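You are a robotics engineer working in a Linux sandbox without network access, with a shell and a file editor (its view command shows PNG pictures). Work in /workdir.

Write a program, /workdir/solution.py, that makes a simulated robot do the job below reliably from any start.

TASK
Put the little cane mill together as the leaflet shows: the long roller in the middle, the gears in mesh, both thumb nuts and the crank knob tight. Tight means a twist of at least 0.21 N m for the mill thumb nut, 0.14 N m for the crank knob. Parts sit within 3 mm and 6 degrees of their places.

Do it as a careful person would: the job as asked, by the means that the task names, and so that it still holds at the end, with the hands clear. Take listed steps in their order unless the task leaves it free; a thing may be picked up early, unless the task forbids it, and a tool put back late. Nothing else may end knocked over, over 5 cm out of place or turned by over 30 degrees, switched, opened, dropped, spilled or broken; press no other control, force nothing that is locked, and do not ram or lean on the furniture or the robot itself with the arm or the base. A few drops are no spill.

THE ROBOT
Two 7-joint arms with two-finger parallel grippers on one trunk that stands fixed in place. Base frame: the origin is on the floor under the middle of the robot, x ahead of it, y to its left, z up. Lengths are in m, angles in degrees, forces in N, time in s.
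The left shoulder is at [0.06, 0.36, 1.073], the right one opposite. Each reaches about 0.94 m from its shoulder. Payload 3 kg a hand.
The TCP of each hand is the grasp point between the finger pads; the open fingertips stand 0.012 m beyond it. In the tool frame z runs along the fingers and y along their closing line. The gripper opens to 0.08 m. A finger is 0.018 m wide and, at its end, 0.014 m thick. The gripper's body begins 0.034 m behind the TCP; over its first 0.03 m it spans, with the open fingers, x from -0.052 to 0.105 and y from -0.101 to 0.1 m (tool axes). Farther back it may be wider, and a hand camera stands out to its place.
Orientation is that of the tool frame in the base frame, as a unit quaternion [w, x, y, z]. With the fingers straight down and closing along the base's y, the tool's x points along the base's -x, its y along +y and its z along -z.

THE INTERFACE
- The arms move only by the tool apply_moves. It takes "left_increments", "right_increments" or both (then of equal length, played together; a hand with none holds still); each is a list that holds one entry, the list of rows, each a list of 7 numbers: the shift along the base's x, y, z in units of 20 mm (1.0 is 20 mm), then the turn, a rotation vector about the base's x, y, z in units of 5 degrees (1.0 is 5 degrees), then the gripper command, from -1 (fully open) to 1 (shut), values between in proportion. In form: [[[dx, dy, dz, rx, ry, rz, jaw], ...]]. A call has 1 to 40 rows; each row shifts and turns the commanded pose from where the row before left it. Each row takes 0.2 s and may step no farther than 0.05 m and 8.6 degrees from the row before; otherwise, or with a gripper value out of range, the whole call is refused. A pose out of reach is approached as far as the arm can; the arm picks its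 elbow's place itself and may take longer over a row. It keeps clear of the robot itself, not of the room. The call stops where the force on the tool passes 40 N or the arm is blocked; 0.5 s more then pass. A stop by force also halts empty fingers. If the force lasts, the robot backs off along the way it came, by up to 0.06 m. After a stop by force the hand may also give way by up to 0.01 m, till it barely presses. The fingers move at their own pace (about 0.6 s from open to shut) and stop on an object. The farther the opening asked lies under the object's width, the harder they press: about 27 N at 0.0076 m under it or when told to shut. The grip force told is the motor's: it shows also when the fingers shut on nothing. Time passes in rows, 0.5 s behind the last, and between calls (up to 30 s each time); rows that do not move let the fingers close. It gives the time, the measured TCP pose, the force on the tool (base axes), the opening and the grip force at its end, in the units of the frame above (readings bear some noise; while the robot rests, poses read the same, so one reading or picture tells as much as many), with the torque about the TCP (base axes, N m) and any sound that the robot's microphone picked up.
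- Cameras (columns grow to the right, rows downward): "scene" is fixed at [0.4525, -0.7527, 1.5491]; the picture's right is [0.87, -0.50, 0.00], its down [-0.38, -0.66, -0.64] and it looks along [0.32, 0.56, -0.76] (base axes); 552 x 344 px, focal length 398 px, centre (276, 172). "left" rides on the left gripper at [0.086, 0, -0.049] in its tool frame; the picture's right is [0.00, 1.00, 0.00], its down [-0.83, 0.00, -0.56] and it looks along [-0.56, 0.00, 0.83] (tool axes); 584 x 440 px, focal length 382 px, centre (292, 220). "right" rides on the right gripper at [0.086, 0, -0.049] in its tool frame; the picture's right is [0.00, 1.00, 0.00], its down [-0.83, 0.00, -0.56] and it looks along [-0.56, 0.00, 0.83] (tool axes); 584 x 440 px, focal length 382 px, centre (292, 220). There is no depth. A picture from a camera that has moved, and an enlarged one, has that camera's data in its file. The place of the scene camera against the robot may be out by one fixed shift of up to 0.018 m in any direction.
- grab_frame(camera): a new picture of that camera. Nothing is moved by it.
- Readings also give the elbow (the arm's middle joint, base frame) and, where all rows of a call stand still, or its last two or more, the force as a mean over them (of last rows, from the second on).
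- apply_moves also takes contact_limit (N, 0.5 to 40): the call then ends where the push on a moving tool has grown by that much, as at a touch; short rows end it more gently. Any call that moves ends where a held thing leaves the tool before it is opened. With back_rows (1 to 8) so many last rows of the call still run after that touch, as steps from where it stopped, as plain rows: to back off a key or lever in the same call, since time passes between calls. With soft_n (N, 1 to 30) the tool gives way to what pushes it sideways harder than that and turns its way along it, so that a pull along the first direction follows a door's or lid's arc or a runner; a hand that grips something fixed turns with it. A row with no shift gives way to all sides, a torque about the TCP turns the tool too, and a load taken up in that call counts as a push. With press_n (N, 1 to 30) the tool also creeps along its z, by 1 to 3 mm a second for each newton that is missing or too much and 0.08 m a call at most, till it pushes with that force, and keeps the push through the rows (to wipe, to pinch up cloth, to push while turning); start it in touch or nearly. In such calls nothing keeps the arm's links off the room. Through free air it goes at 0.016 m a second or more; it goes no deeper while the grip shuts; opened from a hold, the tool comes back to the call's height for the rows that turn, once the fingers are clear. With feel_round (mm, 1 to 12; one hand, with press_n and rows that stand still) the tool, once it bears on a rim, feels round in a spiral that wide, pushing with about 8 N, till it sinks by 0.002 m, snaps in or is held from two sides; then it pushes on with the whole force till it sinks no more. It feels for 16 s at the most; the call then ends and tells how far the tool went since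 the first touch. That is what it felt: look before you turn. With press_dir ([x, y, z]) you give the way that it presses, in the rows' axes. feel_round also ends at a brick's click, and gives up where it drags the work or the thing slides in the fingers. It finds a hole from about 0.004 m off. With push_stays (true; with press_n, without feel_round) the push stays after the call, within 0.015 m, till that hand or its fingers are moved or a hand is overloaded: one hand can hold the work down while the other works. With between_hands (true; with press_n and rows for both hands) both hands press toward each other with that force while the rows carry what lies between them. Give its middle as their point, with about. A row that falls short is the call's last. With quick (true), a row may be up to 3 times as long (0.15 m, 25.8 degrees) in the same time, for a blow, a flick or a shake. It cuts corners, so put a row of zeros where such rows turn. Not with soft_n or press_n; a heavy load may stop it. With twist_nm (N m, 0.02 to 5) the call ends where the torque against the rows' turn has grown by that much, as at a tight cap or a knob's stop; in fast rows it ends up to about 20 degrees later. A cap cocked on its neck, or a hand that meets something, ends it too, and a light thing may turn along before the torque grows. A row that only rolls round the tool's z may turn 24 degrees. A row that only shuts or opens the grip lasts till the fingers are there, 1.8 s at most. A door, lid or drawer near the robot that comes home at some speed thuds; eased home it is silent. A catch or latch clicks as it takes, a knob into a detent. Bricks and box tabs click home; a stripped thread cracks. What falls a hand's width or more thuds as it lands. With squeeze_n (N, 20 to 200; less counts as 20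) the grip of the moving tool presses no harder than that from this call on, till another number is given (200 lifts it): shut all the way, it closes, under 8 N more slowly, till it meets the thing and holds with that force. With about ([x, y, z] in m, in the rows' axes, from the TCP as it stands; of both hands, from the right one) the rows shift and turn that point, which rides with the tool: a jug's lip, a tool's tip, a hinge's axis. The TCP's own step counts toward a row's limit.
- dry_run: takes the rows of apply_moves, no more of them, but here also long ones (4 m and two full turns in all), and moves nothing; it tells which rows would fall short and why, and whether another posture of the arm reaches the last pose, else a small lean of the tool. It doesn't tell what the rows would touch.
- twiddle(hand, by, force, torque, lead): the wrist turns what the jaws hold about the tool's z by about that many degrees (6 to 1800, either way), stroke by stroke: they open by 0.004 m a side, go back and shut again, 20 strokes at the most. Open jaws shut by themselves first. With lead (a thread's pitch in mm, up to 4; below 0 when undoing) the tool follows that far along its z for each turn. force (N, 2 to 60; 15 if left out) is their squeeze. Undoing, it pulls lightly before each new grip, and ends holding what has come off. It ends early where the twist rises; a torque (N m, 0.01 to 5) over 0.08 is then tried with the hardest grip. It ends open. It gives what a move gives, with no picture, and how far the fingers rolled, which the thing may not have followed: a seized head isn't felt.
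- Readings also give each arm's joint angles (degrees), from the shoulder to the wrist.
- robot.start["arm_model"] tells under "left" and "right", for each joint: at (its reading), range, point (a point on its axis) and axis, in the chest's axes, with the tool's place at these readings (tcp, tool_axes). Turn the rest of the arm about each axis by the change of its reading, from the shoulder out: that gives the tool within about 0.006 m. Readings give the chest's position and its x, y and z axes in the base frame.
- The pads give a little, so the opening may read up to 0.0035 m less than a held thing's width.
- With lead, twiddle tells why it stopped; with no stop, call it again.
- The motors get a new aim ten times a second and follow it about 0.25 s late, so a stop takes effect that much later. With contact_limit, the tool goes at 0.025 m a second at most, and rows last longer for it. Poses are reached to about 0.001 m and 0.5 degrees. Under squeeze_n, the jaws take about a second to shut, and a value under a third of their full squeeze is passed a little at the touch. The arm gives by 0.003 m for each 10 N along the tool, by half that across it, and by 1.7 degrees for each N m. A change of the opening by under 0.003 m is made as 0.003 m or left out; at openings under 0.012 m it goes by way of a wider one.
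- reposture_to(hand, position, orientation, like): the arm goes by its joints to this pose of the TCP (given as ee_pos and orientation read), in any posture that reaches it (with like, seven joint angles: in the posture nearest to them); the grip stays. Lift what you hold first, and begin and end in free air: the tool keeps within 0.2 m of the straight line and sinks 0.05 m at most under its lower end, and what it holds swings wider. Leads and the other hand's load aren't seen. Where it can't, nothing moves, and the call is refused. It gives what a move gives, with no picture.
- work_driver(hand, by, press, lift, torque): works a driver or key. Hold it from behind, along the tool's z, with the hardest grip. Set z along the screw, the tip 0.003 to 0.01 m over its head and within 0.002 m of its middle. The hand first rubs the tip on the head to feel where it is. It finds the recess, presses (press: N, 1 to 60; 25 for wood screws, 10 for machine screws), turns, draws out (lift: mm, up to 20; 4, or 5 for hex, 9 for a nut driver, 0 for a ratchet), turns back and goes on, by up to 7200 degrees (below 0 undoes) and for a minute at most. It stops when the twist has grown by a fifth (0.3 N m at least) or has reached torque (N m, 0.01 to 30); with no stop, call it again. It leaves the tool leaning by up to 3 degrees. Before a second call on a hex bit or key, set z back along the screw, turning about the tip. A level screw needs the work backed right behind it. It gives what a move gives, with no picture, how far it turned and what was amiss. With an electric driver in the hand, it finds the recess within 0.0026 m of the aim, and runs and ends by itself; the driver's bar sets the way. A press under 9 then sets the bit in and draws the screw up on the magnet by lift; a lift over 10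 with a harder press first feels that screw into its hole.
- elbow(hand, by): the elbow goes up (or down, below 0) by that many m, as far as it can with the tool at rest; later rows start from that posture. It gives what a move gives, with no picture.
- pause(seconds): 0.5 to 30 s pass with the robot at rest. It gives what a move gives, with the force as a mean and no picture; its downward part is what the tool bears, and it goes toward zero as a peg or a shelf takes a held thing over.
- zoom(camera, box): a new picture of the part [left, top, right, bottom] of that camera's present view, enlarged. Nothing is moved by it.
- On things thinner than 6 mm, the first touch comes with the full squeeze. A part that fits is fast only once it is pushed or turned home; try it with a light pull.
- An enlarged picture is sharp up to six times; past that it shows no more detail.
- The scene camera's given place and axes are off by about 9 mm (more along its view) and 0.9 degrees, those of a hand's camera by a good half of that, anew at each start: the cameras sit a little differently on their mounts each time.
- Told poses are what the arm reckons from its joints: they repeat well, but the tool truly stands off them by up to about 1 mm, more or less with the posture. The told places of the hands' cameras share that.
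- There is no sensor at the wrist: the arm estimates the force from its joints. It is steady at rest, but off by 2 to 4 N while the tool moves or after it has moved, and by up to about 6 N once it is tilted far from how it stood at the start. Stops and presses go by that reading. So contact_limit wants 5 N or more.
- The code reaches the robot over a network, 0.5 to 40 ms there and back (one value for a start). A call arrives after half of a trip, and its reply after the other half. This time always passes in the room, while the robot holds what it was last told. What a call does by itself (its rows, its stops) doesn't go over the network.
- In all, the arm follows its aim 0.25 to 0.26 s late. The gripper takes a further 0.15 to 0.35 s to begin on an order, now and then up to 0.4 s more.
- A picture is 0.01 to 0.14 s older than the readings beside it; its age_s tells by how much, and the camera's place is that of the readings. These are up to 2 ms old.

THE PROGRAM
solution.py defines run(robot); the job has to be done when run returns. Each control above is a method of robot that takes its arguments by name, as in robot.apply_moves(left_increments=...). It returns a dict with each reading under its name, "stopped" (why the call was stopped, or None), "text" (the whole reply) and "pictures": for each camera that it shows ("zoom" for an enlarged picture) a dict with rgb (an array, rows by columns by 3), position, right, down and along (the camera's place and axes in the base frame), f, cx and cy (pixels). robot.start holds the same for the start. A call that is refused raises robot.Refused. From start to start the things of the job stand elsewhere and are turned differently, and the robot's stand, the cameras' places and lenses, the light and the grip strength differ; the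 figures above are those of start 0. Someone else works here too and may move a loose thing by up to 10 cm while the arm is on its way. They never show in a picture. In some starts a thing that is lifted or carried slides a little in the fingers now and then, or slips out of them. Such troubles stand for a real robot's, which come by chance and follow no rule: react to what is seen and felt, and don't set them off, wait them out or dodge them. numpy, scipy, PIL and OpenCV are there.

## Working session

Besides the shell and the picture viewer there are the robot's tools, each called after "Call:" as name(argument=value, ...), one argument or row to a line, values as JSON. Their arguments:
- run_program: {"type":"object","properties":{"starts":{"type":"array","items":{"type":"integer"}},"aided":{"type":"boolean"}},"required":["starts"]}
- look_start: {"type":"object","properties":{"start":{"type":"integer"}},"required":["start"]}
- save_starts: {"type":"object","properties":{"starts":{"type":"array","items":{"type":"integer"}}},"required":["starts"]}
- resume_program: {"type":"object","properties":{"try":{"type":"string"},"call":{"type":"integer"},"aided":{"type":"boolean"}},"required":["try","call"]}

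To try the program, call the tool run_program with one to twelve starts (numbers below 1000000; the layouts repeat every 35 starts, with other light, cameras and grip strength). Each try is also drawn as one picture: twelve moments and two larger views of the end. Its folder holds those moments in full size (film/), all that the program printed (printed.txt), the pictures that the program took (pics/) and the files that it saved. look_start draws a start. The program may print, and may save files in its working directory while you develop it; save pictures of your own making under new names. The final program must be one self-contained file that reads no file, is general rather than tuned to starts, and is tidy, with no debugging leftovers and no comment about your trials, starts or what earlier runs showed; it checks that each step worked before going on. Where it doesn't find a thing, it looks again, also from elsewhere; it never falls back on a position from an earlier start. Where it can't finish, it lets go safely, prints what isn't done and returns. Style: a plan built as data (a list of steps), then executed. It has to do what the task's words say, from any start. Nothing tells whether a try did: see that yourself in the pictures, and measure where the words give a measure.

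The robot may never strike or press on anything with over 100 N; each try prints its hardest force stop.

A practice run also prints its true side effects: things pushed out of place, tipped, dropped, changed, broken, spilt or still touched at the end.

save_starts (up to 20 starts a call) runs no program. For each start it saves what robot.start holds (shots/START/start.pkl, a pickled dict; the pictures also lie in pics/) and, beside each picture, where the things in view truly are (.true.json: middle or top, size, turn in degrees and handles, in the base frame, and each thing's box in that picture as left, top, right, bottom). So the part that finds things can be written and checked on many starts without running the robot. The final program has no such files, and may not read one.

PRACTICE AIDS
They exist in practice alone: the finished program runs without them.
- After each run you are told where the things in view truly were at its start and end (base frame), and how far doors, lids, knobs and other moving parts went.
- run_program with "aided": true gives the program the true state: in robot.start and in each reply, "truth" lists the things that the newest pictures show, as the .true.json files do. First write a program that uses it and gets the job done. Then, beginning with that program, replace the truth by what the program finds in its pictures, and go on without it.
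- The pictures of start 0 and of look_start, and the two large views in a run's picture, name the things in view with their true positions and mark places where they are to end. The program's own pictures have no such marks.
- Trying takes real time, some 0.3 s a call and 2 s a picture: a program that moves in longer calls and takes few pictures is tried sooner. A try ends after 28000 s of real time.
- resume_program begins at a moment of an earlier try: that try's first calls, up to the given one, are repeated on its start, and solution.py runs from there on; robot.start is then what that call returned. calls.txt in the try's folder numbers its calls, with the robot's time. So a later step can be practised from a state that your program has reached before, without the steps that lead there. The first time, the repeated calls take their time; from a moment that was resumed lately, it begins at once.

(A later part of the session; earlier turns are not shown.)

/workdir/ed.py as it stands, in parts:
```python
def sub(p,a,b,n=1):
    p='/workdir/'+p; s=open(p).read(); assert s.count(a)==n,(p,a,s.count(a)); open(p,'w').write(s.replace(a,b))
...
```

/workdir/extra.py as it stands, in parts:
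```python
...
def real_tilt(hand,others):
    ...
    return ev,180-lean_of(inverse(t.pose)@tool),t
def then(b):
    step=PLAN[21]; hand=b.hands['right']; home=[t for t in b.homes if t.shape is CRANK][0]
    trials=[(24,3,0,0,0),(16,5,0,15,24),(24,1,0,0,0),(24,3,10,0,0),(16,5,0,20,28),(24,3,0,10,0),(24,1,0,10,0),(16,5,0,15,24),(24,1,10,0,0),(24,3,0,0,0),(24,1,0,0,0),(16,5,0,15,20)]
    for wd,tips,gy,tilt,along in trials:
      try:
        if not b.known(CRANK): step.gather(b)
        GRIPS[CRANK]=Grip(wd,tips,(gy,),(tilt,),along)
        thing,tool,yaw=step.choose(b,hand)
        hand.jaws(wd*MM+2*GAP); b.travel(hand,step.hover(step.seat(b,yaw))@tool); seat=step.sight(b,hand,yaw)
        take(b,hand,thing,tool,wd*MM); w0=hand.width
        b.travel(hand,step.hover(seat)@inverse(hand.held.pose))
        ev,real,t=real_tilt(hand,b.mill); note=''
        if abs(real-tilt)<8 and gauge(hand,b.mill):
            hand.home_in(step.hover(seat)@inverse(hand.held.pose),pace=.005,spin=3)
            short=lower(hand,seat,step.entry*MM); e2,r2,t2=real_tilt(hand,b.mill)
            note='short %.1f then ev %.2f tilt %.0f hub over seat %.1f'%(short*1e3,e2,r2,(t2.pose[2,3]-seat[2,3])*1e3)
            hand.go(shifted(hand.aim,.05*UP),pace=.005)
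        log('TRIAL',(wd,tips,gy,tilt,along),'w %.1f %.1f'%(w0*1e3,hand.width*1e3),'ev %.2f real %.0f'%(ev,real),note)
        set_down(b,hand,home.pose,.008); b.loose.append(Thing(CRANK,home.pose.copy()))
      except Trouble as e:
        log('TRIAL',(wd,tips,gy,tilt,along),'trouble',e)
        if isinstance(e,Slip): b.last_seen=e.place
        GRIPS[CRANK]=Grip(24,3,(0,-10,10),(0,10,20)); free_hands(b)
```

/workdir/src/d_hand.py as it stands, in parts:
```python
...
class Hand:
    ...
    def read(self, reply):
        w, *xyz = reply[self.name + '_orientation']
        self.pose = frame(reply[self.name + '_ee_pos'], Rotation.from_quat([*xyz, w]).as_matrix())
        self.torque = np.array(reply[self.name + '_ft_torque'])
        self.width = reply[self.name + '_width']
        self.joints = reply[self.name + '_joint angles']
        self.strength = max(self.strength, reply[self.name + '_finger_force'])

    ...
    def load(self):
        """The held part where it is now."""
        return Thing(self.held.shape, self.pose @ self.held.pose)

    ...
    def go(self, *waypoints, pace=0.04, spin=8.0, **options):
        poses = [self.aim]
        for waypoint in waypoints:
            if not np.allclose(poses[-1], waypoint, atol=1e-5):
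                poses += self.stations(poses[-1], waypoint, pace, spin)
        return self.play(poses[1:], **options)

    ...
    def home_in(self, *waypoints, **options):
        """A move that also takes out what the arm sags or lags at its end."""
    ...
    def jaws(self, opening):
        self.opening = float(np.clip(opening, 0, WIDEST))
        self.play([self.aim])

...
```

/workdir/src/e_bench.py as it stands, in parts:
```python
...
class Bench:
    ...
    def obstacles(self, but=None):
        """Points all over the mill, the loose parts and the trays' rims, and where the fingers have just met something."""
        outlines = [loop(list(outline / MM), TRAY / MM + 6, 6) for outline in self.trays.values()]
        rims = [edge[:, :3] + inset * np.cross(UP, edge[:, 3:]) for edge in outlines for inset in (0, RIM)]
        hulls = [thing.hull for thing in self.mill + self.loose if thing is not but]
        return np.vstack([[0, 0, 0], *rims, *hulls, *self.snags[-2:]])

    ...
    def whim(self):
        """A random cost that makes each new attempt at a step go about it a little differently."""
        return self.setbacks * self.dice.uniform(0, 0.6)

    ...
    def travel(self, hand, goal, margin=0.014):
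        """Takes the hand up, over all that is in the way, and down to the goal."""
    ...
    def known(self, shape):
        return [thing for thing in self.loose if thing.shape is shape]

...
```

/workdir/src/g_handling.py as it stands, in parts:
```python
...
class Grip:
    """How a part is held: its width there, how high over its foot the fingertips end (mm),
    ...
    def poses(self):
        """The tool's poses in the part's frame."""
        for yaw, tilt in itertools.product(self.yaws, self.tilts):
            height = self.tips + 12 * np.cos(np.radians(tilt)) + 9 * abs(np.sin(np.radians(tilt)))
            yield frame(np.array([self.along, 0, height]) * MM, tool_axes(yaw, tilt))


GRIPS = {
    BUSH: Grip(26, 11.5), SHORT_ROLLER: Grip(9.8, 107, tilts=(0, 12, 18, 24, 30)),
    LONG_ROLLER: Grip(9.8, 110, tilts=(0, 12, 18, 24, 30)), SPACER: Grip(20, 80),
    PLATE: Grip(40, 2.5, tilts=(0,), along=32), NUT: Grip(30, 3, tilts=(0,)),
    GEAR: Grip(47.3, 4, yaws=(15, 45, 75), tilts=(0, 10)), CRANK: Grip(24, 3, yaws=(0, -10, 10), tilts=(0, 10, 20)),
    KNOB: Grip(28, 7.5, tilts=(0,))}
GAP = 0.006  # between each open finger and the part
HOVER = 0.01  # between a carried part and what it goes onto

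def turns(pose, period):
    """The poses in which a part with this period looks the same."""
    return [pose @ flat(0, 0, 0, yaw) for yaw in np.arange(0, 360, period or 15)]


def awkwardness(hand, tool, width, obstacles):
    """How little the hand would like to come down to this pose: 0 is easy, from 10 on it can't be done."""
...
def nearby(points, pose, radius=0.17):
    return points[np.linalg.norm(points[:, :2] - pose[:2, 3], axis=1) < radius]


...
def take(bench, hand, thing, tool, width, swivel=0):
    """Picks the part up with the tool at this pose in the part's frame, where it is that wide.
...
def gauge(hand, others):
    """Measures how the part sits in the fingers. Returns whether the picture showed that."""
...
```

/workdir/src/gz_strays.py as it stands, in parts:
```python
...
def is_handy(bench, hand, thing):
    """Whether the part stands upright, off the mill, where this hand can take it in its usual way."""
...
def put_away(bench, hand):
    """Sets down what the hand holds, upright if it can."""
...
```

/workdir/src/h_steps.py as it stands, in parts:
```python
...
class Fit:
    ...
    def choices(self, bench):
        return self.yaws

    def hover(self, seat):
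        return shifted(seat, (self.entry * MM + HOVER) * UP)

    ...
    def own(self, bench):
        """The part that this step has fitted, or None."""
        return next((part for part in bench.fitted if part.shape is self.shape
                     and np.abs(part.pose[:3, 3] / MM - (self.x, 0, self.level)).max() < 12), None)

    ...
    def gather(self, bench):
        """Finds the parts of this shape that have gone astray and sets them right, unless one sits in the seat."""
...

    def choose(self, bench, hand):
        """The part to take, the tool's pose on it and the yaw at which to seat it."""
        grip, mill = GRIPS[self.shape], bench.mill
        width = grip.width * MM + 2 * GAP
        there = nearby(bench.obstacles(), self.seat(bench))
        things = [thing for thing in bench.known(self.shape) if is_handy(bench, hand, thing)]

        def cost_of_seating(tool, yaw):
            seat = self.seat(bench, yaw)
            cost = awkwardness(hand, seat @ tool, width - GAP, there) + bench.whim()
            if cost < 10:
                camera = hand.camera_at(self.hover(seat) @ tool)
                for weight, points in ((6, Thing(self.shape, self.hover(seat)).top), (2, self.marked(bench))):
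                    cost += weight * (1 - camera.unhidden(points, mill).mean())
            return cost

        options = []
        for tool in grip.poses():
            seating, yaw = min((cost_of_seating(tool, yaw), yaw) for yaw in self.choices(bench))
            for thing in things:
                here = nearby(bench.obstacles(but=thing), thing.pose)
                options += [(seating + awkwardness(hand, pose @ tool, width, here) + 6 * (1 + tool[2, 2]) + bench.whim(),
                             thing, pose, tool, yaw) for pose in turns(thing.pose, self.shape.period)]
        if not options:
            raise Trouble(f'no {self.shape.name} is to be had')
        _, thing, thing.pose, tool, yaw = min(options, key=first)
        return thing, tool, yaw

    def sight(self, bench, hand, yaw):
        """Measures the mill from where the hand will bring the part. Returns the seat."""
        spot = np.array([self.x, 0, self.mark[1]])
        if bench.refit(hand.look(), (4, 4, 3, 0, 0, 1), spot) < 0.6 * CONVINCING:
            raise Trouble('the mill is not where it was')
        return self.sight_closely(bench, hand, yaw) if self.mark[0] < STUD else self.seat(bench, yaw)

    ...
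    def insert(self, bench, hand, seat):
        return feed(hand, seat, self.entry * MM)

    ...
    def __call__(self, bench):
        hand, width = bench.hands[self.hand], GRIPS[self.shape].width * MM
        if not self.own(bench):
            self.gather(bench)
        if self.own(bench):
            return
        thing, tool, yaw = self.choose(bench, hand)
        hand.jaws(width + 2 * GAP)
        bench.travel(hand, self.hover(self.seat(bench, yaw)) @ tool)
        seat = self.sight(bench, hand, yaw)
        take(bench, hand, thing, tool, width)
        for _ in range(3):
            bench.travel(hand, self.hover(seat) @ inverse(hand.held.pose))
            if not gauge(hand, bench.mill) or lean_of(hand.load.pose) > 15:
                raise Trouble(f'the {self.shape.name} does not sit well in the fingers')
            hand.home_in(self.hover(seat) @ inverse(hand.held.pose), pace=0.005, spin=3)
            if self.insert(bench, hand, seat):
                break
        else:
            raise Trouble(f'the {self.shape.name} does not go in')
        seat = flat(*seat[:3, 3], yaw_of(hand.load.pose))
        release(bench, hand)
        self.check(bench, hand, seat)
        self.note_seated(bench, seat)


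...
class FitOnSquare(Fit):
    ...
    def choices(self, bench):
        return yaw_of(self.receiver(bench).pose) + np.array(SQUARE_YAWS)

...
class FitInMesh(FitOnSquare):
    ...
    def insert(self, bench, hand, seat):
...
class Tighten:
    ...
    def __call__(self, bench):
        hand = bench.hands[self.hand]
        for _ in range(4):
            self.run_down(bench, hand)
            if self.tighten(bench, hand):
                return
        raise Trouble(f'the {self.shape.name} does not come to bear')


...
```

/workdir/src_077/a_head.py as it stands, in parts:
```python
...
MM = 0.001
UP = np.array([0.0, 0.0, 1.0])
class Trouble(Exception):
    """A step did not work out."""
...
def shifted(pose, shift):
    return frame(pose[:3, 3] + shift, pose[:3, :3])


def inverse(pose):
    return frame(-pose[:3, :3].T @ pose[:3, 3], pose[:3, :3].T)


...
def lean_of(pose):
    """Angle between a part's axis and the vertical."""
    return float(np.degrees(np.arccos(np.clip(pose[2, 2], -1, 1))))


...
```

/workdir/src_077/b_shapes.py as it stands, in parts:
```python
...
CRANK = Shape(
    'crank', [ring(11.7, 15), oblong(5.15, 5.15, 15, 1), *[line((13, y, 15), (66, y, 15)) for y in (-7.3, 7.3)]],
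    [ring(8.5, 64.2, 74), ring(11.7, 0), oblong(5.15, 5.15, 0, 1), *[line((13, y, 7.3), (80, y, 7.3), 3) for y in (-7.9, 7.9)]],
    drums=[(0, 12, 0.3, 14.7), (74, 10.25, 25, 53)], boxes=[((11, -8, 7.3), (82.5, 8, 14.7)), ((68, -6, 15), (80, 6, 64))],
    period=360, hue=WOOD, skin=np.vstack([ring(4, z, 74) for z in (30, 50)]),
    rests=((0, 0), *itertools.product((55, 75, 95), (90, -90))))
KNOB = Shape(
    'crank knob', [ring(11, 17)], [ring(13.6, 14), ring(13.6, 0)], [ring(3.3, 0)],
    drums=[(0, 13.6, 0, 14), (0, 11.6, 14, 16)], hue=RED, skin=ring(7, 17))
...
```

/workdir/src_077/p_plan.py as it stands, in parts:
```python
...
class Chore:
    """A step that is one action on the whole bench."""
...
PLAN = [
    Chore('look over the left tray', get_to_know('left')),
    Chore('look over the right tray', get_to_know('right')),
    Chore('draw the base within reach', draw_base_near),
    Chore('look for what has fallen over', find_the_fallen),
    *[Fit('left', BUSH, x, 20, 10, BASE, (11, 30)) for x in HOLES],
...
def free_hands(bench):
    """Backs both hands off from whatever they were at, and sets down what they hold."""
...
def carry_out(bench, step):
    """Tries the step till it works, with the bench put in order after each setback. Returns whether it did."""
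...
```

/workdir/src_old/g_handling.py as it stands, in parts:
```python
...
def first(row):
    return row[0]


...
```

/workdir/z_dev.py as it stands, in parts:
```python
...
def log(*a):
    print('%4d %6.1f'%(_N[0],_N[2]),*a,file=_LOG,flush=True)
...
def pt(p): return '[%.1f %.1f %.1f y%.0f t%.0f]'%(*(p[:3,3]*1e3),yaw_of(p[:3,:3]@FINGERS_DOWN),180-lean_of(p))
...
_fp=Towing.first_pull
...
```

```bash
cd /workdir; grep -n "GRIPS" src/*.py | cut -c1-190; grep -n -A8 "^CRANK" src/b_shapes.py; cat src/gz_strays.py
```

```text
src/g_handling.py:20:GRIPS = {
src/gz_strays.py:123:    grip, here = GRIPS[thing.shape], nearby(bench.obstacles(but=thing), thing.pose)
src/gz_strays.py:169:        return [(GRIPS[shape].width * MM, turned @ tool) for tool in GRIPS[shape].poses() for turned in turns(np.eye(4), shape.period)]
src/gz_strays.py:229:    grip = GRIPS[shape]
src/h_steps.py:92:        grip, mill = GRIPS[self.shape], bench.mill
src/h_steps.py:146:        hand, width = bench.hands[self.hand], GRIPS[self.shape].width * MM
src/h_steps.py:252:        return GRIPS[self.shape].width * MM + 0.008
src/h_steps.py:255:        return np.array([*place[:2], TABLE + level + (GRIPS[self.shape].tips + 12) * MM])
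156:CRANK = Shape(
157-    'crank', [ring(11.7, 15), oblong(5.15, 5.15, 15, 1), *[line((13, y, 15), (66, y, 15)) for y in (-7.3, 7.3)]],
158-    [ring(8.5, 64.2, 74), ring(11.7, 0), oblong(5.15, 5.15, 0, 1), *[line((13, y, 7.3), (80, y, 7.3), 3) for y in (-7.9, 7.9)]],
159-    drums=[(0, 12, 0.3, 14.7), (74, 10.25, 25, 53)], boxes=[((11, -8, 7.3), (82.5, 8, 14.7)), ((68, -6, 15), (80, 6, 64))],
160-    period=360, hue=WOOD, skin=np.vstack([ring(4, z, 74) for z in (30, 50)]),
161-    rests=((0, 0), *itertools.product((55, 75, 95), (90, -90))))
162-KNOB = Shape(
163-    'crank knob', [ring(11, 17)], [ring(13.6, 14), ring(13.6, 0)], [ring(3.3, 0)],
164-    drums=[(0, 13.6, 0, 14), (0, 11.6, 14, 16)], hue=RED, skin=ring(7, 17))
# ---------------------------------------------------------------- parts that have gone astray

ROUND = [turn('z', yaw) for yaw in range(0, 360, 15)]
TEETH, SIDES, FACES = ROUND[1::2], ROUND[::12], [turn('x', 90), turn('x', -90)]
HOLDS = {  # where a part can be gripped however it lies: its width, the x and z there (mm), and the hand's turns
    BUSH: [(26, 0, 11, ROUND), (26, 0, 14, ROUND), (18, 0, 9, FACES)],
    NUT: [(30, 0, 5, ROUND), (30, 0, 9, ROUND), (14, 0, 7, FACES)],
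    KNOB: [(28, 0, 8, ROUND), (17, 0, 8.5, FACES)],
    GEAR: [(47.3, 0, 7, TEETH), (14, 0, 7, FACES)],
    SPACER: [(20, 0, z, ROUND) for z in (16, 46, 76)],
    **{roller: [(9.8, 0, 117, ROUND[::6]), *[(40, 0, z, ROUND) for z in (30, 52, 75)]] for roller in ROLLERS},
    PLATE: [(width, x, 5, ways) for x in (-20, 20) for width, ways in ((40, SIDES), (10, FACES))],
    CRANK: [(21, 74, 42, ROUND), (16, 40, 11, SIDES), (7.4, 40, 11, FACES), (15, 0, 7.5, FACES)]}
RIGHTS_ITSELF = {BUSH: 25, NUT: 36, KNOB: 40, GEAR: 45, PLATE: 10, CRANK: 8}  # from this lean, when let go
STANDS = {SHORT_ROLLER: 0.016, LONG_ROLLER: 0.016, SPACER: 0.04, PLATE: 0.008, CRANK: 0.008}  # the depth of their stands
TURNED_OVER = (BUSH, NUT, KNOB)  # what can come to rest upside down
TILE = 0.06  # the side of the squares in which the table is searched
FARTHEST = 0.96  # beyond this no hand gets at a part
SURE = 5.5  # the evidence at which a search ends


class Lost(Trouble):
    """A part can't be found or can't be got at."""


def ranked(views, seeds, known, reach, least):
    """The seeds fitted to these views, each with its evidence, the likeliest first.

    Left out are those of which a view shows less than the least share, parts already known, and a roller
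    that looks more like one of the other length.
    """
    def weigh(things):
        shares, counts = np.transpose([view.evidence(one, known) for view, one in zip(views, things)])
        return (shares - 0.55) @ np.sqrt(counts), shares.min()

    found = []
    for seed in seeds:
        thing = settle_freely(views[-1], seed, known, reach, views[:-1])[0]
        eased = [settle(view, thing, (0.5, 0.5, 0.5, 0.7, 0.7, 0.7), others=known)[0] for view in views]
        kin = ROLLERS if thing.shape in ROLLERS else [thing.shape]
        evidence, share = weigh(eased)
        is_known = any(separation(thing, Thing(thing.shape, other.pose)) < 0.008 for other in known if other.shape in kin)
        is_other = len(views) > 1 and any(weigh([Thing(shape, one.pose) for one in eased])[0] > evidence + 0.3 for shape in kin)
        if share > least and thing.hull[:, 2].min() > TABLE - 0.02 / len(views) ** 2 and not is_known and not is_other:
            found.append((evidence, thing))
    return sorted(found, key=first, reverse=True)


def second_view(bench, hand, thing, before, known):
    """An enlarged picture of the part from another side than before, or None if the hand gets to no such place."""
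    def worth(pose):
        camera = hand.camera_at(pose)
        change = np.linalg.norm(unit(camera.eye - thing.middle) - unit(before.eye - thing.middle))
        return len(camera.visible([thing], known)) * min(change, 0.6) * (1 - pose[2, 2] * 3) * (hand.strain(pose) < 0.8)

    poses = [hand.facing(thing.middle, yaw, tilt, 0.28) for yaw in range(-120, 121, 30) for tilt in (-20, -8, 8, 24)]
    best = max(poses, key=worth)
    if not worth(best):
        return None
    bench.hover(hand, best)
    return hand.look(thing.hull, margin=0.015)


def confirm(bench, hand, view, *kinds):
    """The parts that the best seeds of each kind turn out to be when seen enlarged from two sides, with their evidence."""
    known, leads, found = bench.mill + bench.loose, [], []
    kinds = [[seed for seed in kind if view.shows(seed.middle, 10)] for kind in kinds]
    seeds = [seed for kind in kinds for seed in kind]
    for _, thing in ranked([view], [seed for kind in kinds for seed in kind[:14]], known, 0.7, 0.7 * CONVINCING):
        if len(leads) < 3 and all(separation(thing, lead) > 0.025 for lead, _, _ in leads):
            close = hand.look(thing.hull, margin=0.01)
            rivals = [seed for seed in seeds if separation(thing, seed) < 0.015][:5]
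            leads.append((thing, close, ranked([close], [thing, *rivals], known, 1.0, 0.85 * CONVINCING)[:3]))
    for _, close, rivals in leads:
        if rivals and all(evidence < SURE for evidence, _ in found):
            second = second_view(bench, hand, rivals[0][1], close, known)
            found += ranked([close, second], [thing for _, thing in rivals], known, 0.7, CONVINCING)[:1] if second else []
    return found


def search(bench, shape, hints=()):
    """Looks for a part that is not accounted for, first where it was last seen, then all over the table."""
    around = bench.last_seen[:2]
    grid = sorted(itertools.product((0.64, 0.86), np.arange(-0.7, 0.6, 0.21)), key=lambda spot: np.linalg.norm(around - spot))
    stations = [(around + (ahead, 0), yaw) for ahead, yaw in ((0.02, 0), (0.06, 70), (0.06, -70))] + [(spot, 0) for spot in grid]
    floor = [(*spot, bench.level_at(spot) + 0.001)
             for spot in itertools.product(np.arange(TABLE_EDGE, FARTHEST, TILE), np.arange(-0.85, 0.8, TILE))]
    decks = [part for part in bench.mill if part.shape is PLATE]
    spots = np.vstack([floor, *[apply(deck.pose, [x * MM, 0, 0.018]) for deck in decks for x in range(-120, 121, 60)]])
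    found = []
    for (x, y), yaw in stations:
        hand = min(bench.hands.values(), key=lambda one: abs(one.shoulder[1] - y) + (9 if one.held else 0))
        hand.jaws(WIDEST)
        view, known = bench.view_of(hand, (min(x, 0.9), y, TRAY), 0.33, yaw), bench.mill + bench.loose
        standing = [thing for thing, _ in candidates(view, shape, LEVELS.get(shape, TRAY), most=10)
                    if not any(overlap(thing, other) for other in known)]
        near = spots[view.shows(spots, -15) & (np.linalg.norm(spots - view.eye, axis=1) < 0.5)]
        found += confirm(bench, hand, view, standing[:2], [Thing(shape, pose) for pose in hints],
                         strays(view, shape, near, known, TILE))
        if any(evidence > SURE for evidence, _ in found):
            break
    thing = max(found, key=first, default=(0, None))[1]
    return Thing(shape, upright(thing.pose)) if thing and lean_of(thing.pose) < 3.5 else thing


def find_the_fallen(bench):
    """Searches for the parts that the survey did not find standing, so that the hands keep clear of them."""
    for name, stock in STOCK.items():
        for shape in filter(bench.misses, stock):
            bench.last_seen = bench.trays[name].mean(0)
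            thing = search(bench, shape)
            bench.loose += [thing] if thing else []


def is_on_mill(bench, thing):
    return bool((np.abs(apply(inverse(bench.base), thing.middle)[:2]) < (0.12, 0.055)).all())


def is_handy(bench, hand, thing):
    """Whether the part stands upright, off the mill, where this hand can take it in its usual way."""
    if lean_of(thing.pose) > 9 or thing.hull[:, 2].min() > TRAY + 0.02 or is_on_mill(bench, thing):
        return False
    grip, here = GRIPS[thing.shape], nearby(bench.obstacles(but=thing), thing.pose)
    return any(awkwardness(hand, pose @ tool, grip.width * MM + 2 * GAP, here) < 10
               for tool in grip.poses() for pose in turns(thing.pose, thing.shape.period))


def clears_floor(tool, width, floor):
    """Whether the fingers stay off that level, and the rest of the hand off the trays' rims."""
    return apply(tool, corners(finger_boxes(width)))[:, 2].min() > floor + 0.0005 and \
        apply(tool, corners(HAND_BOXES))[:, 2].min() > TRAY + 0.011


def any_holds(thing):
    """The widths, and the tool's poses in the part's frame, at which it can be gripped as it lies."""
    floor = thing.hull[:, 2].min()
    for width, x, z, ways in HOLDS[thing.shape]:
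        for way, tilt in itertools.product(ways, range(-180, 180, 6)):
            axes = way @ tool_axes(0, tilt)
            _, closing, pointing = (thing.pose[:3, :3] @ axes)[2]
            if pointing > -0.64 or abs(closing) > 0.45:
                continue
            for back in (0, 0.004, 0.008, 0.011)[:3 if ways is ROUND and abs(closing) > 0.14 else 4]:
                tool = frame(np.array([x, 0, z]) * MM - back * axes[:, 2], axes)
                if clears_floor(thing.pose @ tool, width * MM + 2 * GAP, floor) and clearance(tool, None, thing.shape.hull) > 0.002:
                    yield width * MM, tool
                    break


def setting_down(shape, tool, width, lying):
    """The penalties and the part's poses, at yaw 0 on a floor at 0, in which the tool can set it down."""
    for tilt in range(-60, 61, 3):
        pose = frame(rotation=tool_axes(0, tilt) @ tool[:3, :3].T)
        pose = shifted(pose, -apply(pose, shape.hull)[:, 2].min() * UP)
        lean, most = lean_of(pose), RIGHTS_ITSELF.get(shape, 0)
        if clears_floor(shifted(pose @ tool, TRAY * UP), width + 2 * GAP, TRAY):
            if lean < most:
                yield lean / most + abs(tilt) / 90, pose
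            elif lean < 9:
                level = shifted(upright(pose), -pose[2, 3] * UP)
                yield lean / 9, level
            elif lying and abs(lean - 90) < 20:
                yield 4 + abs(lean - 90) / 20 + abs(tilt) / 90 + 100 * apply(pose, shape.middle)[2], pose


def next_holds(shape, pose):
    """The widths and the tool's poses, in the part's frame, by which a part that rests like this is taken next."""
    if lean_of(pose) < 45:
        return [(GRIPS[shape].width * MM, turned @ tool) for tool in GRIPS[shape].poses() for turned in turns(np.eye(4), shape.period)]
    return [(width, tool) for width, tool in any_holds(Thing(shape, shifted(pose, TRAY * UP)))
            if any(setting_down(shape, tool, width, lying=False))]


def free_places(bench, shape, pose, but):
    """The penalties, poses and stands' depths at which a part can rest like this: on a tray or beside one."""
    vacant = [home for home in bench.homes if not any(overlap(home, thing) for thing in bench.loose if thing is not but)]
    for home in vacant:
        if home.shape is shape and shape in STANDS and lean_of(pose) < 0.1:
            yield from ((0, seat, STANDS[shape]) for seat in turns(home.pose, shape.period if shape in (PLATE, CRANK) else 0))
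    if shape in ROLLERS and lean_of(pose) < 45:
        return
    stands = [home.hull[home.hull[:, 2] < TRAY + 0.025] for home in bench.homes if home.shape in STANDS]
    clutter = cKDTree(np.vstack([bench.obstacles(but), *stands]))
    spots = [(0.5 * (home.shape is not shape), (*home.pose[:2, 3], TRAY)) for home in vacant if home.shape not in STANDS]
    for outline, x, gap in itertools.product(bench.trays.values(), (0.63, 0.68, 0.73, 0.78), (0.04, 0.08)):
        spots += [(1, (x, y, TABLE)) for y in (outline[:, 1].min() - gap, outline[:, 1].max() + gap)]
    centred = shifted(pose, -apply(pose, shape.middle) * [1, 1, 0])
    for (penalty, spot), yaw in itertools.product(spots, range(0, 360, 30)):
        seat = flat(*spot, yaw) @ centred
        hull = apply(seat, shape.hull[::5])
        inside = np.max([[cv2.pointPolygonTest(outline, point[:2], True) for point in hull] for outline in bench.trays.values()], 0)
        level = inside.min() > 0.01 if spot[2] == TRAY else -0.13 < inside.min() and inside.max() < -0.012
        if level and hull[:, 0].min() > TABLE_EDGE + 0.025 and clutter.query(hull)[0].min() > 0.01:
            yield penalty, seat, 0.0


def resting_place(bench, hand, shape, tool, width, pose, but=None):
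    """The cost, the pose and the stand's depth of the best place for a part that is set down like this.

    From 10 on, the part could not be taken again from there.
    """
    others, holds, places = bench.obstacles(but), next_holds(shape, pose), []
    for penalty, seat, depth in free_places(bench, shape, pose, but):
        cost = awkwardness(hand, seat @ tool, width + 2 * GAP, nearby(others, seat))
        places += [(penalty + cost + bench.whim(), seat, depth)] if cost < 10 else []
    places.sort(key=first)
    standing = lean_of(pose) < 45
    takers = [one for one in bench.hands.values() if shape in STOCK[one.name] or not standing]
    for cost, seat, depth in places[:40]:
        rest, here = upright(seat) if standing else seat, nearby(others, seat)
        if any(awkwardness(taker, rest @ hold, span + 2 * GAP, here) < 1.3 for span, hold in holds for taker in takers):
            return min(cost, 9), seat, depth
    return (10, *places[0][1:]) if places else (99, None, 0)


def set_down(bench, hand, seat, depth):
    """Carries the load to that pose, in a stand of that depth or on a tray, and lets go."""
    hover = shifted(seat, (depth + HOVER) * UP)
    bench.travel(hand, hover @ inverse(hand.held.pose))
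    if depth and gauge(hand, bench.loose):
        hand.home_in(hover @ inverse(hand.held.pose), pace=0.005, spin=3)
    (feed if depth else lower)(hand, seat, depth + 0.004)
    release(bench, hand)


def turn_over(bench, hand):
    """Passes the load, held upside down, to the other hand, which takes it from its top. Returns that hand."""
    other, shape = bench.other(hand), hand.held.shape
    grip = GRIPS[shape]
    gauge(hand, [])
    meeting = frame((0.62, 0, 1.1), turn('x', -90 * hand.side) @ FINGERS_DOWN)
    tool = hand.held.pose @ next(grip.poses())
    crosswise = min(turns(tool, 3), key=lambda pose: np.linalg.norm(pose[:3, 0] - (0, hand.side, 0)))
    other.jaws(grip.width * MM + 2 * GAP)
    bench.park(other)
    bench.park(hand)
    hand.home_in(meeting)
    goal = hand.pose @ crosswise
    other.home_in(goal @ frame(-0.08 * UP), goal @ frame(-0.025 * UP))
    if other.go(goal, pace=0.005, contact_limit=9) or not other.closes_on(grip.width * MM):
        other.jaws(grip.width * MM + 2 * GAP)
        other.move(goal @ frame(-0.08 * UP))
        bench.park(other)
        raise Trouble(f'the hands do not meet at the {shape.name}')
    other.hold(hand.load)
    hand.let_go(hand.width + 2 * GAP)
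    hand.move(meeting @ frame(-0.1 * UP), pace=0.02)
    bench.park(hand)
    bench.park(other)
    gauge(other, [])
    return other


def put_away(bench, hand):
    """Sets down what the hand holds, upright if it can."""
    if hand.held.pose[2, 2] > 0.6 and hand.held.shape in TURNED_OVER:
        hand = turn_over(bench, hand)
    shape, tool = hand.held.shape, inverse(hand.held.pose)
    ways = sorted(setting_down(shape, tool, hand.width, True), key=first)[:3]
    _, seat, depth = min((resting_place(bench, hand, shape, tool, hand.width, pose) for _, pose in ways),
                         key=first, default=(99, None, 0))
    if seat is None:
        lay_down(bench, hand)
    else:
        set_down(bench, hand, seat, depth)


def lay_down(bench, hand):
    """Lowers the load over the hand's tray till it touches anything, and lets go."""
    bench.hover(hand, frame((*bench.trays[hand.name].mean(0), 0.95), tool_axes(0)))
    hand.go(shifted(hand.aim, (TRAY - hand.position[2]) * UP), pace=0.005, contact_limit=8)
    release(bench, hand)


def ways_to_take(bench, thing, swivel):
    """The hands, widths and holds that get at the part, with the pose in which they would set it down, best first."""
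    shape, options = thing.shape, []
    here = nearby(bench.obstacles(but=None if swivel else thing), thing.pose)
    for width, tool in any_holds(thing):
        goal, opening = swivelled(thing.pose @ tool, swivel), opening_for(width, swivel)
        _, closing, pointing = goal[2, :3]
        if not clears_floor(goal, opening, thing.hull[:, 2].min()):
            continue
        ways = [(0, None)] if lean_of(thing.pose) > 150 else sorted(setting_down(shape, tool, width, True), key=first)[:1]
        for (penalty, pose), hand in itertools.product(ways, bench.hands.values()):
            cost = awkwardness(hand, goal, opening, here) + bench.whim()
            if cost < 10:
                options.append((cost + penalty + pointing + 2 * abs(closing) + (shape not in STOCK[hand.name]),
                                hand, width, tool, pose))
    return [option[1:] for option in sorted(options, key=first)]


def set_right(bench, thing):
    """Moves the part to a free place: upright if one grip or a change of hands allows that, else on its side.

    Returns False if no hand gets at it.
    """
    for swivel in (0, 20, -20, 35, -35, 50, -50):
        for hand, width, tool, pose in ways_to_take(bench, thing, swivel)[:40]:
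            goal = swivelled(thing.pose @ tool, swivel)
            cost, seat, depth = (0, None, 0) if pose is None else resting_place(bench, hand, thing.shape, tool, width, pose, thing)
            if cost >= 10:
                continue
            bench.park(bench.other(hand))
            stops = [goal] if pose is None else [goal, seat @ tool]
            if hand.can_reach(*[shifted(stop, height * UP) for stop in stops for height in (0.12, 0, 0.12)]):
                take(bench, hand, thing, tool, width, swivel)
                if pose is None:
                    put_away(bench, hand)
                else:
                    set_down(bench, hand, seat, depth)
                return True
    return False
```

```bash
cd /workdir; cat go.sh mk.sh; for s in 78 82 85 89 45 24; do echo == $s; awk '/STEP 21/{p=1} /STEP 22/{p=0} p' runs/078_start$s/log.txt | grep -E "HOOK|grip w|TROUBLE|in hand|found crank|fit gauge" | cut -c1-150 | awk '!/fit gauge/ || (++n%2==0)'; done
```

```text
# sh go.sh [run step] [until] : build dev solution; prints the call to resume from
if [ -n "$2" ]; then R="('$1',$2)"; python3 -c "
import pickle,glob;f=glob.glob('/workdir/runs/$1*')[0];print(f,'call',pickle.load(open(f+'/s%02d.pkl'%$2,'rb'))['n'])"; else R=None; fi
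touch extra.py; (cat extra.py; echo "def run(robot): dev_run(robot,$R,${3:-99},globals().get('then'))") > tmp/tail.py
sh mk.sh z_dev.py tmp/tail.py && python3 -c "import ast;ast.parse(open('solution.py').read())"
cat $(ls src/[a-y]*_*.py | LC_ALL=C sort) "$@" > solution.py
== 78
 674  880.7 HOOK sag
 684  894.4    grip w 22.9 F 30 [807.2 -270.4 749.9 y-90 t24] J 27 71 -26 59 2 59 105
 691  904.8    fit gauge crank 0.54 d [ 6.3 -0.   1.6] [-0.1  8.  -0.5] [686.9 -88.8 912.1 y37.2 l7.8]
 691  904.8    in hand [0. 0. 1.] w 22.9
 691  904.8 TROUBLE fit the crank at +0 mm, 142 mm up: the crank does not sit well in the fingers
 717  967.5    found crank [654.3 -409.5 734.7 y90.2 l5.6] real 728
 733  986.8    grip w 23.2 F 30 [654.6 -408.9 751.1 y100 t6] J -4 39 0 114 -12 28 -94
 734  988.1 HOOK rim [639.4 -283.8 746.0 y-84.6 l0.0]
 740 1002.0 TROUBLE fit the crank at +0 mm, 142 mm up: the crank slipped out of the fingers
 760 1047.2    found crank [639.1 -285.7 734.8 y-85.2 l5.7] real 818
 775 1072.7    grip w 23.2 F 30 [640.2 -287.1 752.5 y-94 t15] J 44 47 -34 112 20 36 95
 781 1085.3    fit gauge crank 0.93 d [-1.2  0.1  0.3] [ 0.7  3.  -0.9] [682.8 -92.9 911.2 y126.6 l3.0]
 781 1085.3    in hand [ 1.4 -0.2  2.1] w 23.2
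== 82
 740 1045.0 HOOK sag
 750 1059.3    grip w 22.6 F 39 [807.9 -200.8 750.9 y-98 t24] J 25 87 -30 27 9 79 116
 757 1069.5    fit gauge crank 0.57 d [-0.6  0.3  2.1] [-0.2  9.3 -0. ] [716.7 21.6 914.2 y28.1 l9.1]
 757 1069.5    in hand [0. 0. 1.] w 22.6
 757 1069.5 TROUBLE fit the crank at +0 mm, 142 mm up: the crank does not sit well in the fingers
 782 1129.8    found crank [643.4 -318.9 735.6 y90.2 l5.6] real 817
 794 1147.5    grip w 22.9 F 39 [643.7 -317.0 752.3 y100 t4] J 4 38 0 116 9 28 -104
 795 1148.8 HOOK rim [627.4 -210.2 746.0 y-89.3 l0.0]
 802 1163.2 TROUBLE fit the crank at +0 mm, 142 mm up: the crank slipped out of the fingers
 820 1200.7    found crank [627.0 -208.3 735.2 y-89.0 l6.0] real 861
 830 1215.1    grip w 20.0 F 39 [629.0 -286.2 770.4 y-14 t6] J 35 39 -27 117 42 34 -9
 850 1254.3    found crank [634.0 -242.4 735.6 y-77.5 l5.8] real 901
 866 1275.4    grip w 22.9 F 39 [635.1 -244.2 753.6 y-68 t14] J 52 47 -36 117 27 25 69
 872 1284.5    fit gauge crank 0.92 d [-0.9  0.2  0.5] [ 0.7  0.4 -1. ] [720.0 21.8 912.2 y27.5 l0.9]
 872 1284.5    in hand [ 1.8 -0.   1.9] w 22.9
== 85
 728  976.0 HOOK sag
 738  989.0    grip w 23.0 F 22 [803.5 -327.0 750.3 y-92 t24] J 27 70 -32 65 8 56 101
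 745  998.5    fit gauge crank 0.61 d [-4.2 -0.1  5.4] [ 0.2 11.3  0.7] [667.1 -55.6 918.7 y-1.8 l11.1]
 745  998.5    in hand [ 4.4 -0.1 -4.4] w 23.0
== 89
 662  864.2 HOOK sag
 670  877.0    grip w 22.8 F 25 [809.3 -286.7 749.2 y-92 t24] J 24 71 -24 58 0 60 107
 677  887.3    fit gauge crank 0.50 d [3.4 0.3 1.3] [ 0.2  2.7 -0.4] [675.4 -83.3 910.6 y39.9 l2.6]
 677  887.3    in hand [0. 0. 1.] w 22.8
 677  887.3 TROUBLE fit the crank at +0 mm, 142 mm up: the crank does not sit well in the fingers
 701  949.4    found crank [744.8 -593.5 730.4 y-30.1 l5.7] real 727
 715  968.9    grip w 23.3 F 25 [747.0 -595.4 746.7 y-21 t5] J -11 56 -10 83 16 37 -7
 716  970.2 HOOK rim [634.9 -304.0 746.0 y-86.7 l0.0]
 723  981.4 TROUBLE fit the crank at +0 mm, 142 mm up: the crank slipped out of the fingers
 744 1027.8    found crank [634.2 -300.5 734.1 y-77.9 l5.4] real 820
 754 1044.2    grip w 20.4 F 25 [650.4 -376.2 768.8 y12 t5] J 17 39 -19 114 31 34 -36
 760 1050.0    fit gauge crank 0.75 d [ 1.5 -0.2  0.4] [-0.1  0.8  0.7] [810.9 -287.4 750.1 y-91.7 l0.9]
 760 1050.0    in hand [-0.3 73.9 26.3] w 20.4
 774 1080.5    found crank [810.9 -287.2 732.2 y-92.9 l0.0] real 861
 790 1103.0    grip w 23.3 F 25 [811.0 -287.1 750.4 y-83 t20] J 35 75 -43 64 27 55 85
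 795 1111.8    fit gauge crank 0.91 d [-1.2  0.3  0.2] [-0.1  0.7 -0.9] [672.7 -86.1 910.0 y40.0 l1.0]
 795 1111.8    in hand [ 1.8 -0.2  1.2] w 23.3
== 45
 671  835.7 HOOK sag
 681  848.5    grip w 22.9 F 34 [805.6 -330.8 749.1 y-85 t24] J 23 66 -24 69 -3 50 99
 688  857.8    fit gauge crank 0.54 d [ 6.  -0.2  3.9] [0.3 3.6 0.3] [677.4 -74.9 914.5 y3.0 l3.4]
 688  857.8    in hand [0. 0. 1.] w 22.9
 688  857.8 TROUBLE fit the crank at +0 mm, 142 mm up: the crank does not sit well in the fingers
 697  877.7    fit gauge crank 0.95 d [-2.1  0.   1.4] [-0.  15.3  0.1] [803.8 -323.6 751.3 y-85.1 l15.1]
 697  877.7    in hand [ 2.4  0.  -0.4] w 22.9
 719  928.7    found crank [804.3 -330.7 732.4 y-85.7 l0.0] real 701
 735  949.5    grip w 23.2 F 34 [803.9 -331.0 747.4 y-76 t0] J 15 64 -18 70 22 50 68
 736  950.8 HOOK rim [639.8 -347.5 746.0 y-88.1 l0.0]
 743  961.7 TROUBLE fit the crank at +0 mm, 142 mm up: the crank slipped out of the fingers
 760 1008.5    found crank [638.4 -346.3 733.6 y-87.3 l5.4] real 784
 775 1032.4    grip w 22.9 F 34 [638.9 -348.8 750.0 y-87 t4] J 26 41 -22 117 23 26 75
 781 1044.2    fit gauge crank 0.92 d [-1.3  0.2  1.3] [-0.   1.3 -0.6] [672.2 -76.7 912.4 y91.6 l1.1]
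 781 1044.2    in hand [1.5 0.2 0.2] w 22.9
== 24
 648  858.4 HOOK sag
 657  871.8    grip w 22.8 F 35 [816.1 -361.6 749.6 y-103 t19] J 18 74 -27 53 10 64 106
 664  882.6    fit gauge crank 0.52 d [3.5 0.6 1.3] [-0.1  6.2  1.1] [685.7 -91.5 912.1 y52.0 l6.1]
 664  882.6    in hand [0. 0. 1.] w 22.8
 664  882.6 TROUBLE fit the crank at +0 mm, 142 mm up: the crank does not sit well in the fingers
 689  941.9    found crank [654.8 -410.4 733.9 y90.3 l5.5] real 730
 705  961.6    grip w 22.8 F 35 [654.6 -408.8 750.0 y91 t4] J -9 40 4 114 5 27 -101
 706  962.9 HOOK rim [636.1 -302.3 746.0 y-82.6 l0.0]
 708  972.0 TROUBLE fit the crank at +0 mm, 142 mm up: the right hand did not get where it was sent
 735 1042.7    found crank [678.0 114.0 734.5 y0.2 l5.3] real 838
 751 1065.2    grip w 23.2 F 35 [681.8 114.0 749.7 y10 t5] J 50 70 -22 59 24 50 18
 757 1072.7    fit gauge crank 0.92 d [-1.9 -0.4  1.4] [-0.2  1.4 -0.4] [684.7 -95.1 911.9 y49.1 l1.5]
 757 1072.7    in hand [ 2.  -0.1 -0. ] w 23.2
```

```bash
cd /workdir; cat > tmp/e.py <<'EOF'
import sys; sys.path.insert(0,'/workdir')
from ed import *
sub('src/g_handling.py',"""    KNOB: Grip(28, 7.5, tilts=(0,))}
""","""    KNOB: Grip(28, 7.5, tilts=(0,))}
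SPARE_GRIPS = {CRANK: [Grip(16, 5, tilts=(15, 20), along=26)]}  # on its arm, where its weight can't turn it in the fingers
""")
sub('src/h_steps.py','''    def choose(self, bench, hand):
        """The part to take, the tool's pose on it and the yaw at which to seat it."""
        grip, mill = GRIPS[self.shape], bench.mill
        width = grip.width * MM + 2 * GAP
        there = nearby(bench.obstacles(), self.seat(bench))
        things = [thing for thing in bench.known(self.shape) if is_handy(bench, hand, thing)]

        def cost_of_seating(tool, yaw):
            seat = self.seat(bench, yaw)
            cost = awkwardness(hand, seat @ tool, width - GAP, there) + bench.whim()
''','''    def holds(self, bench):
        """The penalties, widths and tool's poses to choose from. After a setback a spare grip mostly goes first."""
        grips = [GRIPS[self.shape], *SPARE_GRIPS.get(self.shape, [])]
        return [(5 * rank, grip.width * MM, tool)
                for rank, grip in enumerate(grips[::-1] if bench.setbacks % 3 else grips) for tool in grip.poses()]

    def choose(self, bench, hand):
        """The part to take, the tool's pose on it, its width there and the yaw at which to seat it."""
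        mill, there = bench.mill, nearby(bench.obstacles(), self.seat(bench))
        things = [thing for thing in bench.known(self.shape) if is_handy(bench, hand, thing)]

        def cost_of_seating(tool, width, yaw):
            seat = self.seat(bench, yaw)
            cost = awkwardness(hand, seat @ tool, width + GAP, there) + bench.whim()
''')
sub('src/h_steps.py','''        for tool in grip.poses():
            seating, yaw = min((cost_of_seating(tool, yaw), yaw) for yaw in self.choices(bench))
            for thing in things:
                here = nearby(bench.obstacles(but=thing), thing.pose)
                options += [(seating + awkwardness(hand, pose @ tool, width, here) + 6 * (1 + tool[2, 2]) + bench.whim(),
                             thing, pose, tool, yaw) for pose in turns(thing.pose, self.shape.period)]
        if not options:
            raise Trouble(f'no {self.shape.name} is to be had')
        _, thing, thing.pose, tool, yaw = min(options, key=first)
        return thing, tool, yaw
''','''        for penalty, width, tool in self.holds(bench):
            seating, yaw = min((cost_of_seating(tool, width, yaw), yaw) for yaw in self.choices(bench))
            cost = penalty + seating + 6 * (1 + tool[2, 2])
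            for thing in things:
                here = nearby(bench.obstacles(but=thing), thing.pose)
                options += [(cost + awkwardness(hand, pose @ tool, width + 2 * GAP, here) + bench.whim(),
                             thing, pose, tool, width, yaw) for pose in turns(thing.pose, self.shape.period)]
        if not options:
            raise Trouble(f'no {self.shape.name} is to be had')
        _, thing, thing.pose, tool, width, yaw = min(options, key=first)
        return thing, tool, width, yaw
''')
sub('src/h_steps.py','''        hand, width = bench.hands[self.hand], GRIPS[self.shape].width * MM
        if not self.own(bench):''','''        hand = bench.hands[self.hand]
        if not self.own(bench):''')
sub('src/h_steps.py',"        thing, tool, yaw = self.choose(bench, hand)","        thing, tool, width, yaw = self.choose(bench, hand)")
EOF
python3 tmp/e.py; grep -n "choose" src/*.py z_dev.py; grep -n -A22 "def slid" src/d_hand.py; grep -n -A45 "def dev_run" z_dev.py
```

```text
src/g_handling.py:6:    the hand's yaws and tilts to choose from, and how far along the part the hand sits (mm)."""
src/h_steps.py:91:        """The penalties, widths and tool's poses to choose from. After a setback a spare grip mostly goes first."""
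src/h_steps.py:96:    def choose(self, bench, hand):
src/h_steps.py:156:        thing, tool, width, yaw = self.choose(bench, hand)
85:    def slid(self):
86-        """The held part as low as it may come to hang.
87-
88-        The crank can sag about the closing line, and fingers that lose the long roller's square catch its thread.
89-        """
90-        if self.held.shape is CRANK:
91-            lever = np.cross(UP, self.load.middle - self.position) @ self.pose[:3, 1]
92-            return Thing(CRANK, frame(rotation=turn('y', np.copysign(40, lever))) @ self.held.pose)
93-        if self.held.shape is not LONG_ROLLER or self.held_width > 0.015:
94-            return self.held
95-        tips = apply(inverse(self.held.pose), 0.012 * UP)
96-        return Thing(LONG_ROLLER, self.held.pose @ frame((tips[2] - THREAD) * UP))
97-
98-    @property
99-    def bulk(self):
100-        """Points all over the hand and its load, in the tool's frame."""
101-        own = Shape('hand', [ring(1, 0)], boxes=np.vstack([HAND_BOXES[:-1], finger_boxes(self.width)]) / MM).hull
102-        return np.vstack([own, self.held.hull, self.slid.hull]) if self.held else own
103-
104-    def stretch(self, tool):
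105-        """How far the wrist would be from the shoulder."""
106-        axis = tool[:3, 2]
107-        span = tool[:3, 3] - 0.207 * axis - self.shoulder
112:def dev_run(robot,RESUME=None,until=99,then=None):
113-    global _T0; _T0=_time.time()
114-    b,i0=dev_bench(robot,RESUME)
115-    try:
116-        for i,step in list(enumerate(PLAN))[i0:until]:
117-            save_state(b,i); log('STEP',i,step.name,'real %.0f'%(_time.time()-_T0))
118-            if not carry_out(b,step): log('FAILED'); break
119-            if i<2: log('   lacking',[s.name for s in b.lacking(b.hands[['left','right'][i]])])
120-        save_state(b,max(i0,min(until,len(PLAN)))); log('END real %.0f'%(_time.time()-_T0))
121-        if then: then(b)
122-        elif until>=len(PLAN): carry_out(b,Chore('clear',withdraw))
123-    except Exception:
124-        log(_tb.format_exc()[-700:])
125-        for n in ('left','right','scene'): robot.grab_frame(camera=n)
126-_mv=Hand.move
127-def _move(s,*w,**k):
128-    p0=s.pose
129-    try: _mv(s,*w,**k)
130-    except Slip: raise
131-    except Trouble:
132-        log('   short of',pt(w[-1]),'strain %.2f'%s.strain(w[-1]),'from',pt(p0),'at',pt(s.pose),np.round(s.robot.last[s.name+'_joint angles']),[f.name for f in _tb.extract_stack()][-6:-1],' | '.join(l for l in s.robot.last['text'].split('\n') if not l.strip().startswith(('left_','right_','t:','chest')))[:300]); raise
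133-Hand.move=_move
134-_uw=Hand.unwind
135-def _unwind(s,g):
136-    j=np.round(s.joints); _uw(s,g); log('   unwind',s.name,j,np.round(s.joints),pt(s.pose))
137-Hand.unwind=_unwind
```

```bash
cd /workdir; python3 - <<'EOF'
s=open('extra.py').read()
s=s[:s.index('def then(b):')]
s+='''_fp=free_places
def free_places(*a,**k):
    return (p for p in _fp(*a,**k) if not p[2])
def then(b):
    step=PLAN[21]; hand=b.hands['right']
    for n,sb in enumerate((1,2,1,2,1,3,1)):
      try:
        b.setbacks=sb
        step.gather(b)
        thing,tool,wd,yaw=step.choose(b,hand)
        hand.jaws(wd+2*GAP); b.travel(hand,step.hover(step.seat(b,yaw))@tool); seat=step.sight(b,hand,yaw)
        was=pt(thing.pose); take(b,hand,thing,tool,wd); w0=hand.width
        b.travel(hand,step.hover(seat)@inverse(hand.held.pose))
        ok=gauge(hand,b.mill); note='gauge %s lean %.0f'%(ok,lean_of(hand.load.pose))
        if ok and lean_of(hand.load.pose)<15:
            hand.home_in(step.hover(seat)@inverse(hand.held.pose),pace=.005,spin=3)
            fed=step.insert(b,hand,seat); e2,r2,t2=real_tilt(hand,b.mill)
            note+=' fed %s then ev %.2f lean %.0f hub over seat %.1f'%(fed,e2,lean_of(t2.pose),(t2.pose[2,3]-seat[2,3])*1e3)
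            hand.go(shifted(hand.aim,.05*UP),pace=.005)
        log('TRIAL',n,sb,was,'w %.1f %.1f'%(w0*1e3,hand.width*1e3),note)
        put_away(b,hand)
      except Trouble as e:
        log('TRIAL',n,'trouble',e)
        if isinstance(e,Slip): b.last_seen=e.place
        free_hands(b)
    b.setbacks=1
    try: step(b); log('TRIAL last seated')
    except Trouble as e: log('TRIAL last trouble',e); carry_out(b,step)
    carry_out(b,PLAN[22]); carry_out(b,Chore('clear',withdraw))
'''
open('extra.py','w').write(s)
EOF
sh go.sh 078_start53 21 21
```

```text
/workdir/runs/078_start53 call 906
```

Call:
resume_program(
  try="078_start53",
  call=906,
)

```text
start 53: the program ran to its end; ended at 2039 s after 401 calls; force stops 0; side effects: none; picture: runs/080_start53/film.png
truly, at the start (base frame, m): cane mill base middle [0.837, -0.03, 0.799], turned 98.0 degrees; mill bush middle [0.78, 0.335, 0.743], turned -90.0 degrees; mill bush middle [0.72, 0.335, 0.743], turned -90.0 degrees; short mill roller middle [0.86, 0.335, 0.797], turned -90.0 degrees; mill gear middle [0.65, 0.335, 0.741], turned -90.0 degrees; mill bush middle [0.77, 0.286, 0.743], turned -18.0 degrees; mill bush middle [0.707, 0.284, 0.743], turned 173.0 degrees; long mill roller middle [0.86, 0.165, 0.81], turned -90.0 degrees; mill gear middle [0.65, 0.25, 0.741], turned -90.0 degrees; mill bush middle [0.796, 0.16, 0.743], turned -10.0 degrees; mill bush middle [0.72, 0.165, 0.743], turned -90.0 degrees; short mill roller middle [0.86, 0.25, 0.797], turned -90.0 degrees; mill gear middle [0.65, 0.165, 0.741], turned -90.0 degrees; mill spacer middle [0.861, -0.361, 0.78], turned -85.0 degrees; mill spacer middle [0.866, -0.421, 0.78], turned -85.0 degrees; mill top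 plate middle [0.731, -0.326, 0.747], turned -85.0 degrees
truly, at the end (base frame, m): cane mill base middle [0.687, -0.008, 0.799], turned 159.0 degrees; mill bush middle [0.645, 0.0, 0.849], turned -107.0 degrees; short mill roller middle [0.723, -0.031, 0.813], turned -125.0 degrees; mill gear middle [0.684, -0.016, 0.865], turned -109.0 degrees; mill bush middle [0.723, -0.031, 0.849], turned -100.0 degrees; long mill roller middle [0.684, -0.016, 0.826], turned 163.0 degrees; mill gear middle [0.723, -0.031, 0.865], turned -128.0 degrees; short mill roller middle [0.644, 0.0, 0.813], turned -125.0 degrees; mill gear middle [0.644, 0.0, 0.865], turned -37.0 degrees; mill spacer middle [0.777, -0.052, 0.794], turned -71.0 degrees; mill spacer middle [0.59, 0.02, 0.794], turned -37.0 degrees; mill top plate middle [0.684, -0.015, 0.845], turned -21.0 degrees; mill crank middle [0.721, -0.027, 0.902], turned -17.0 degrees; mill thumb nut middle [0.59, 0.021, 0.864], turned -65.0 degrees; mill thumb nut middle [0.777, -0.052, 0.864], turned -55.0 degrees; crank knob middle [0.684, -0.016, 0.902], turned -49.0 degrees
```

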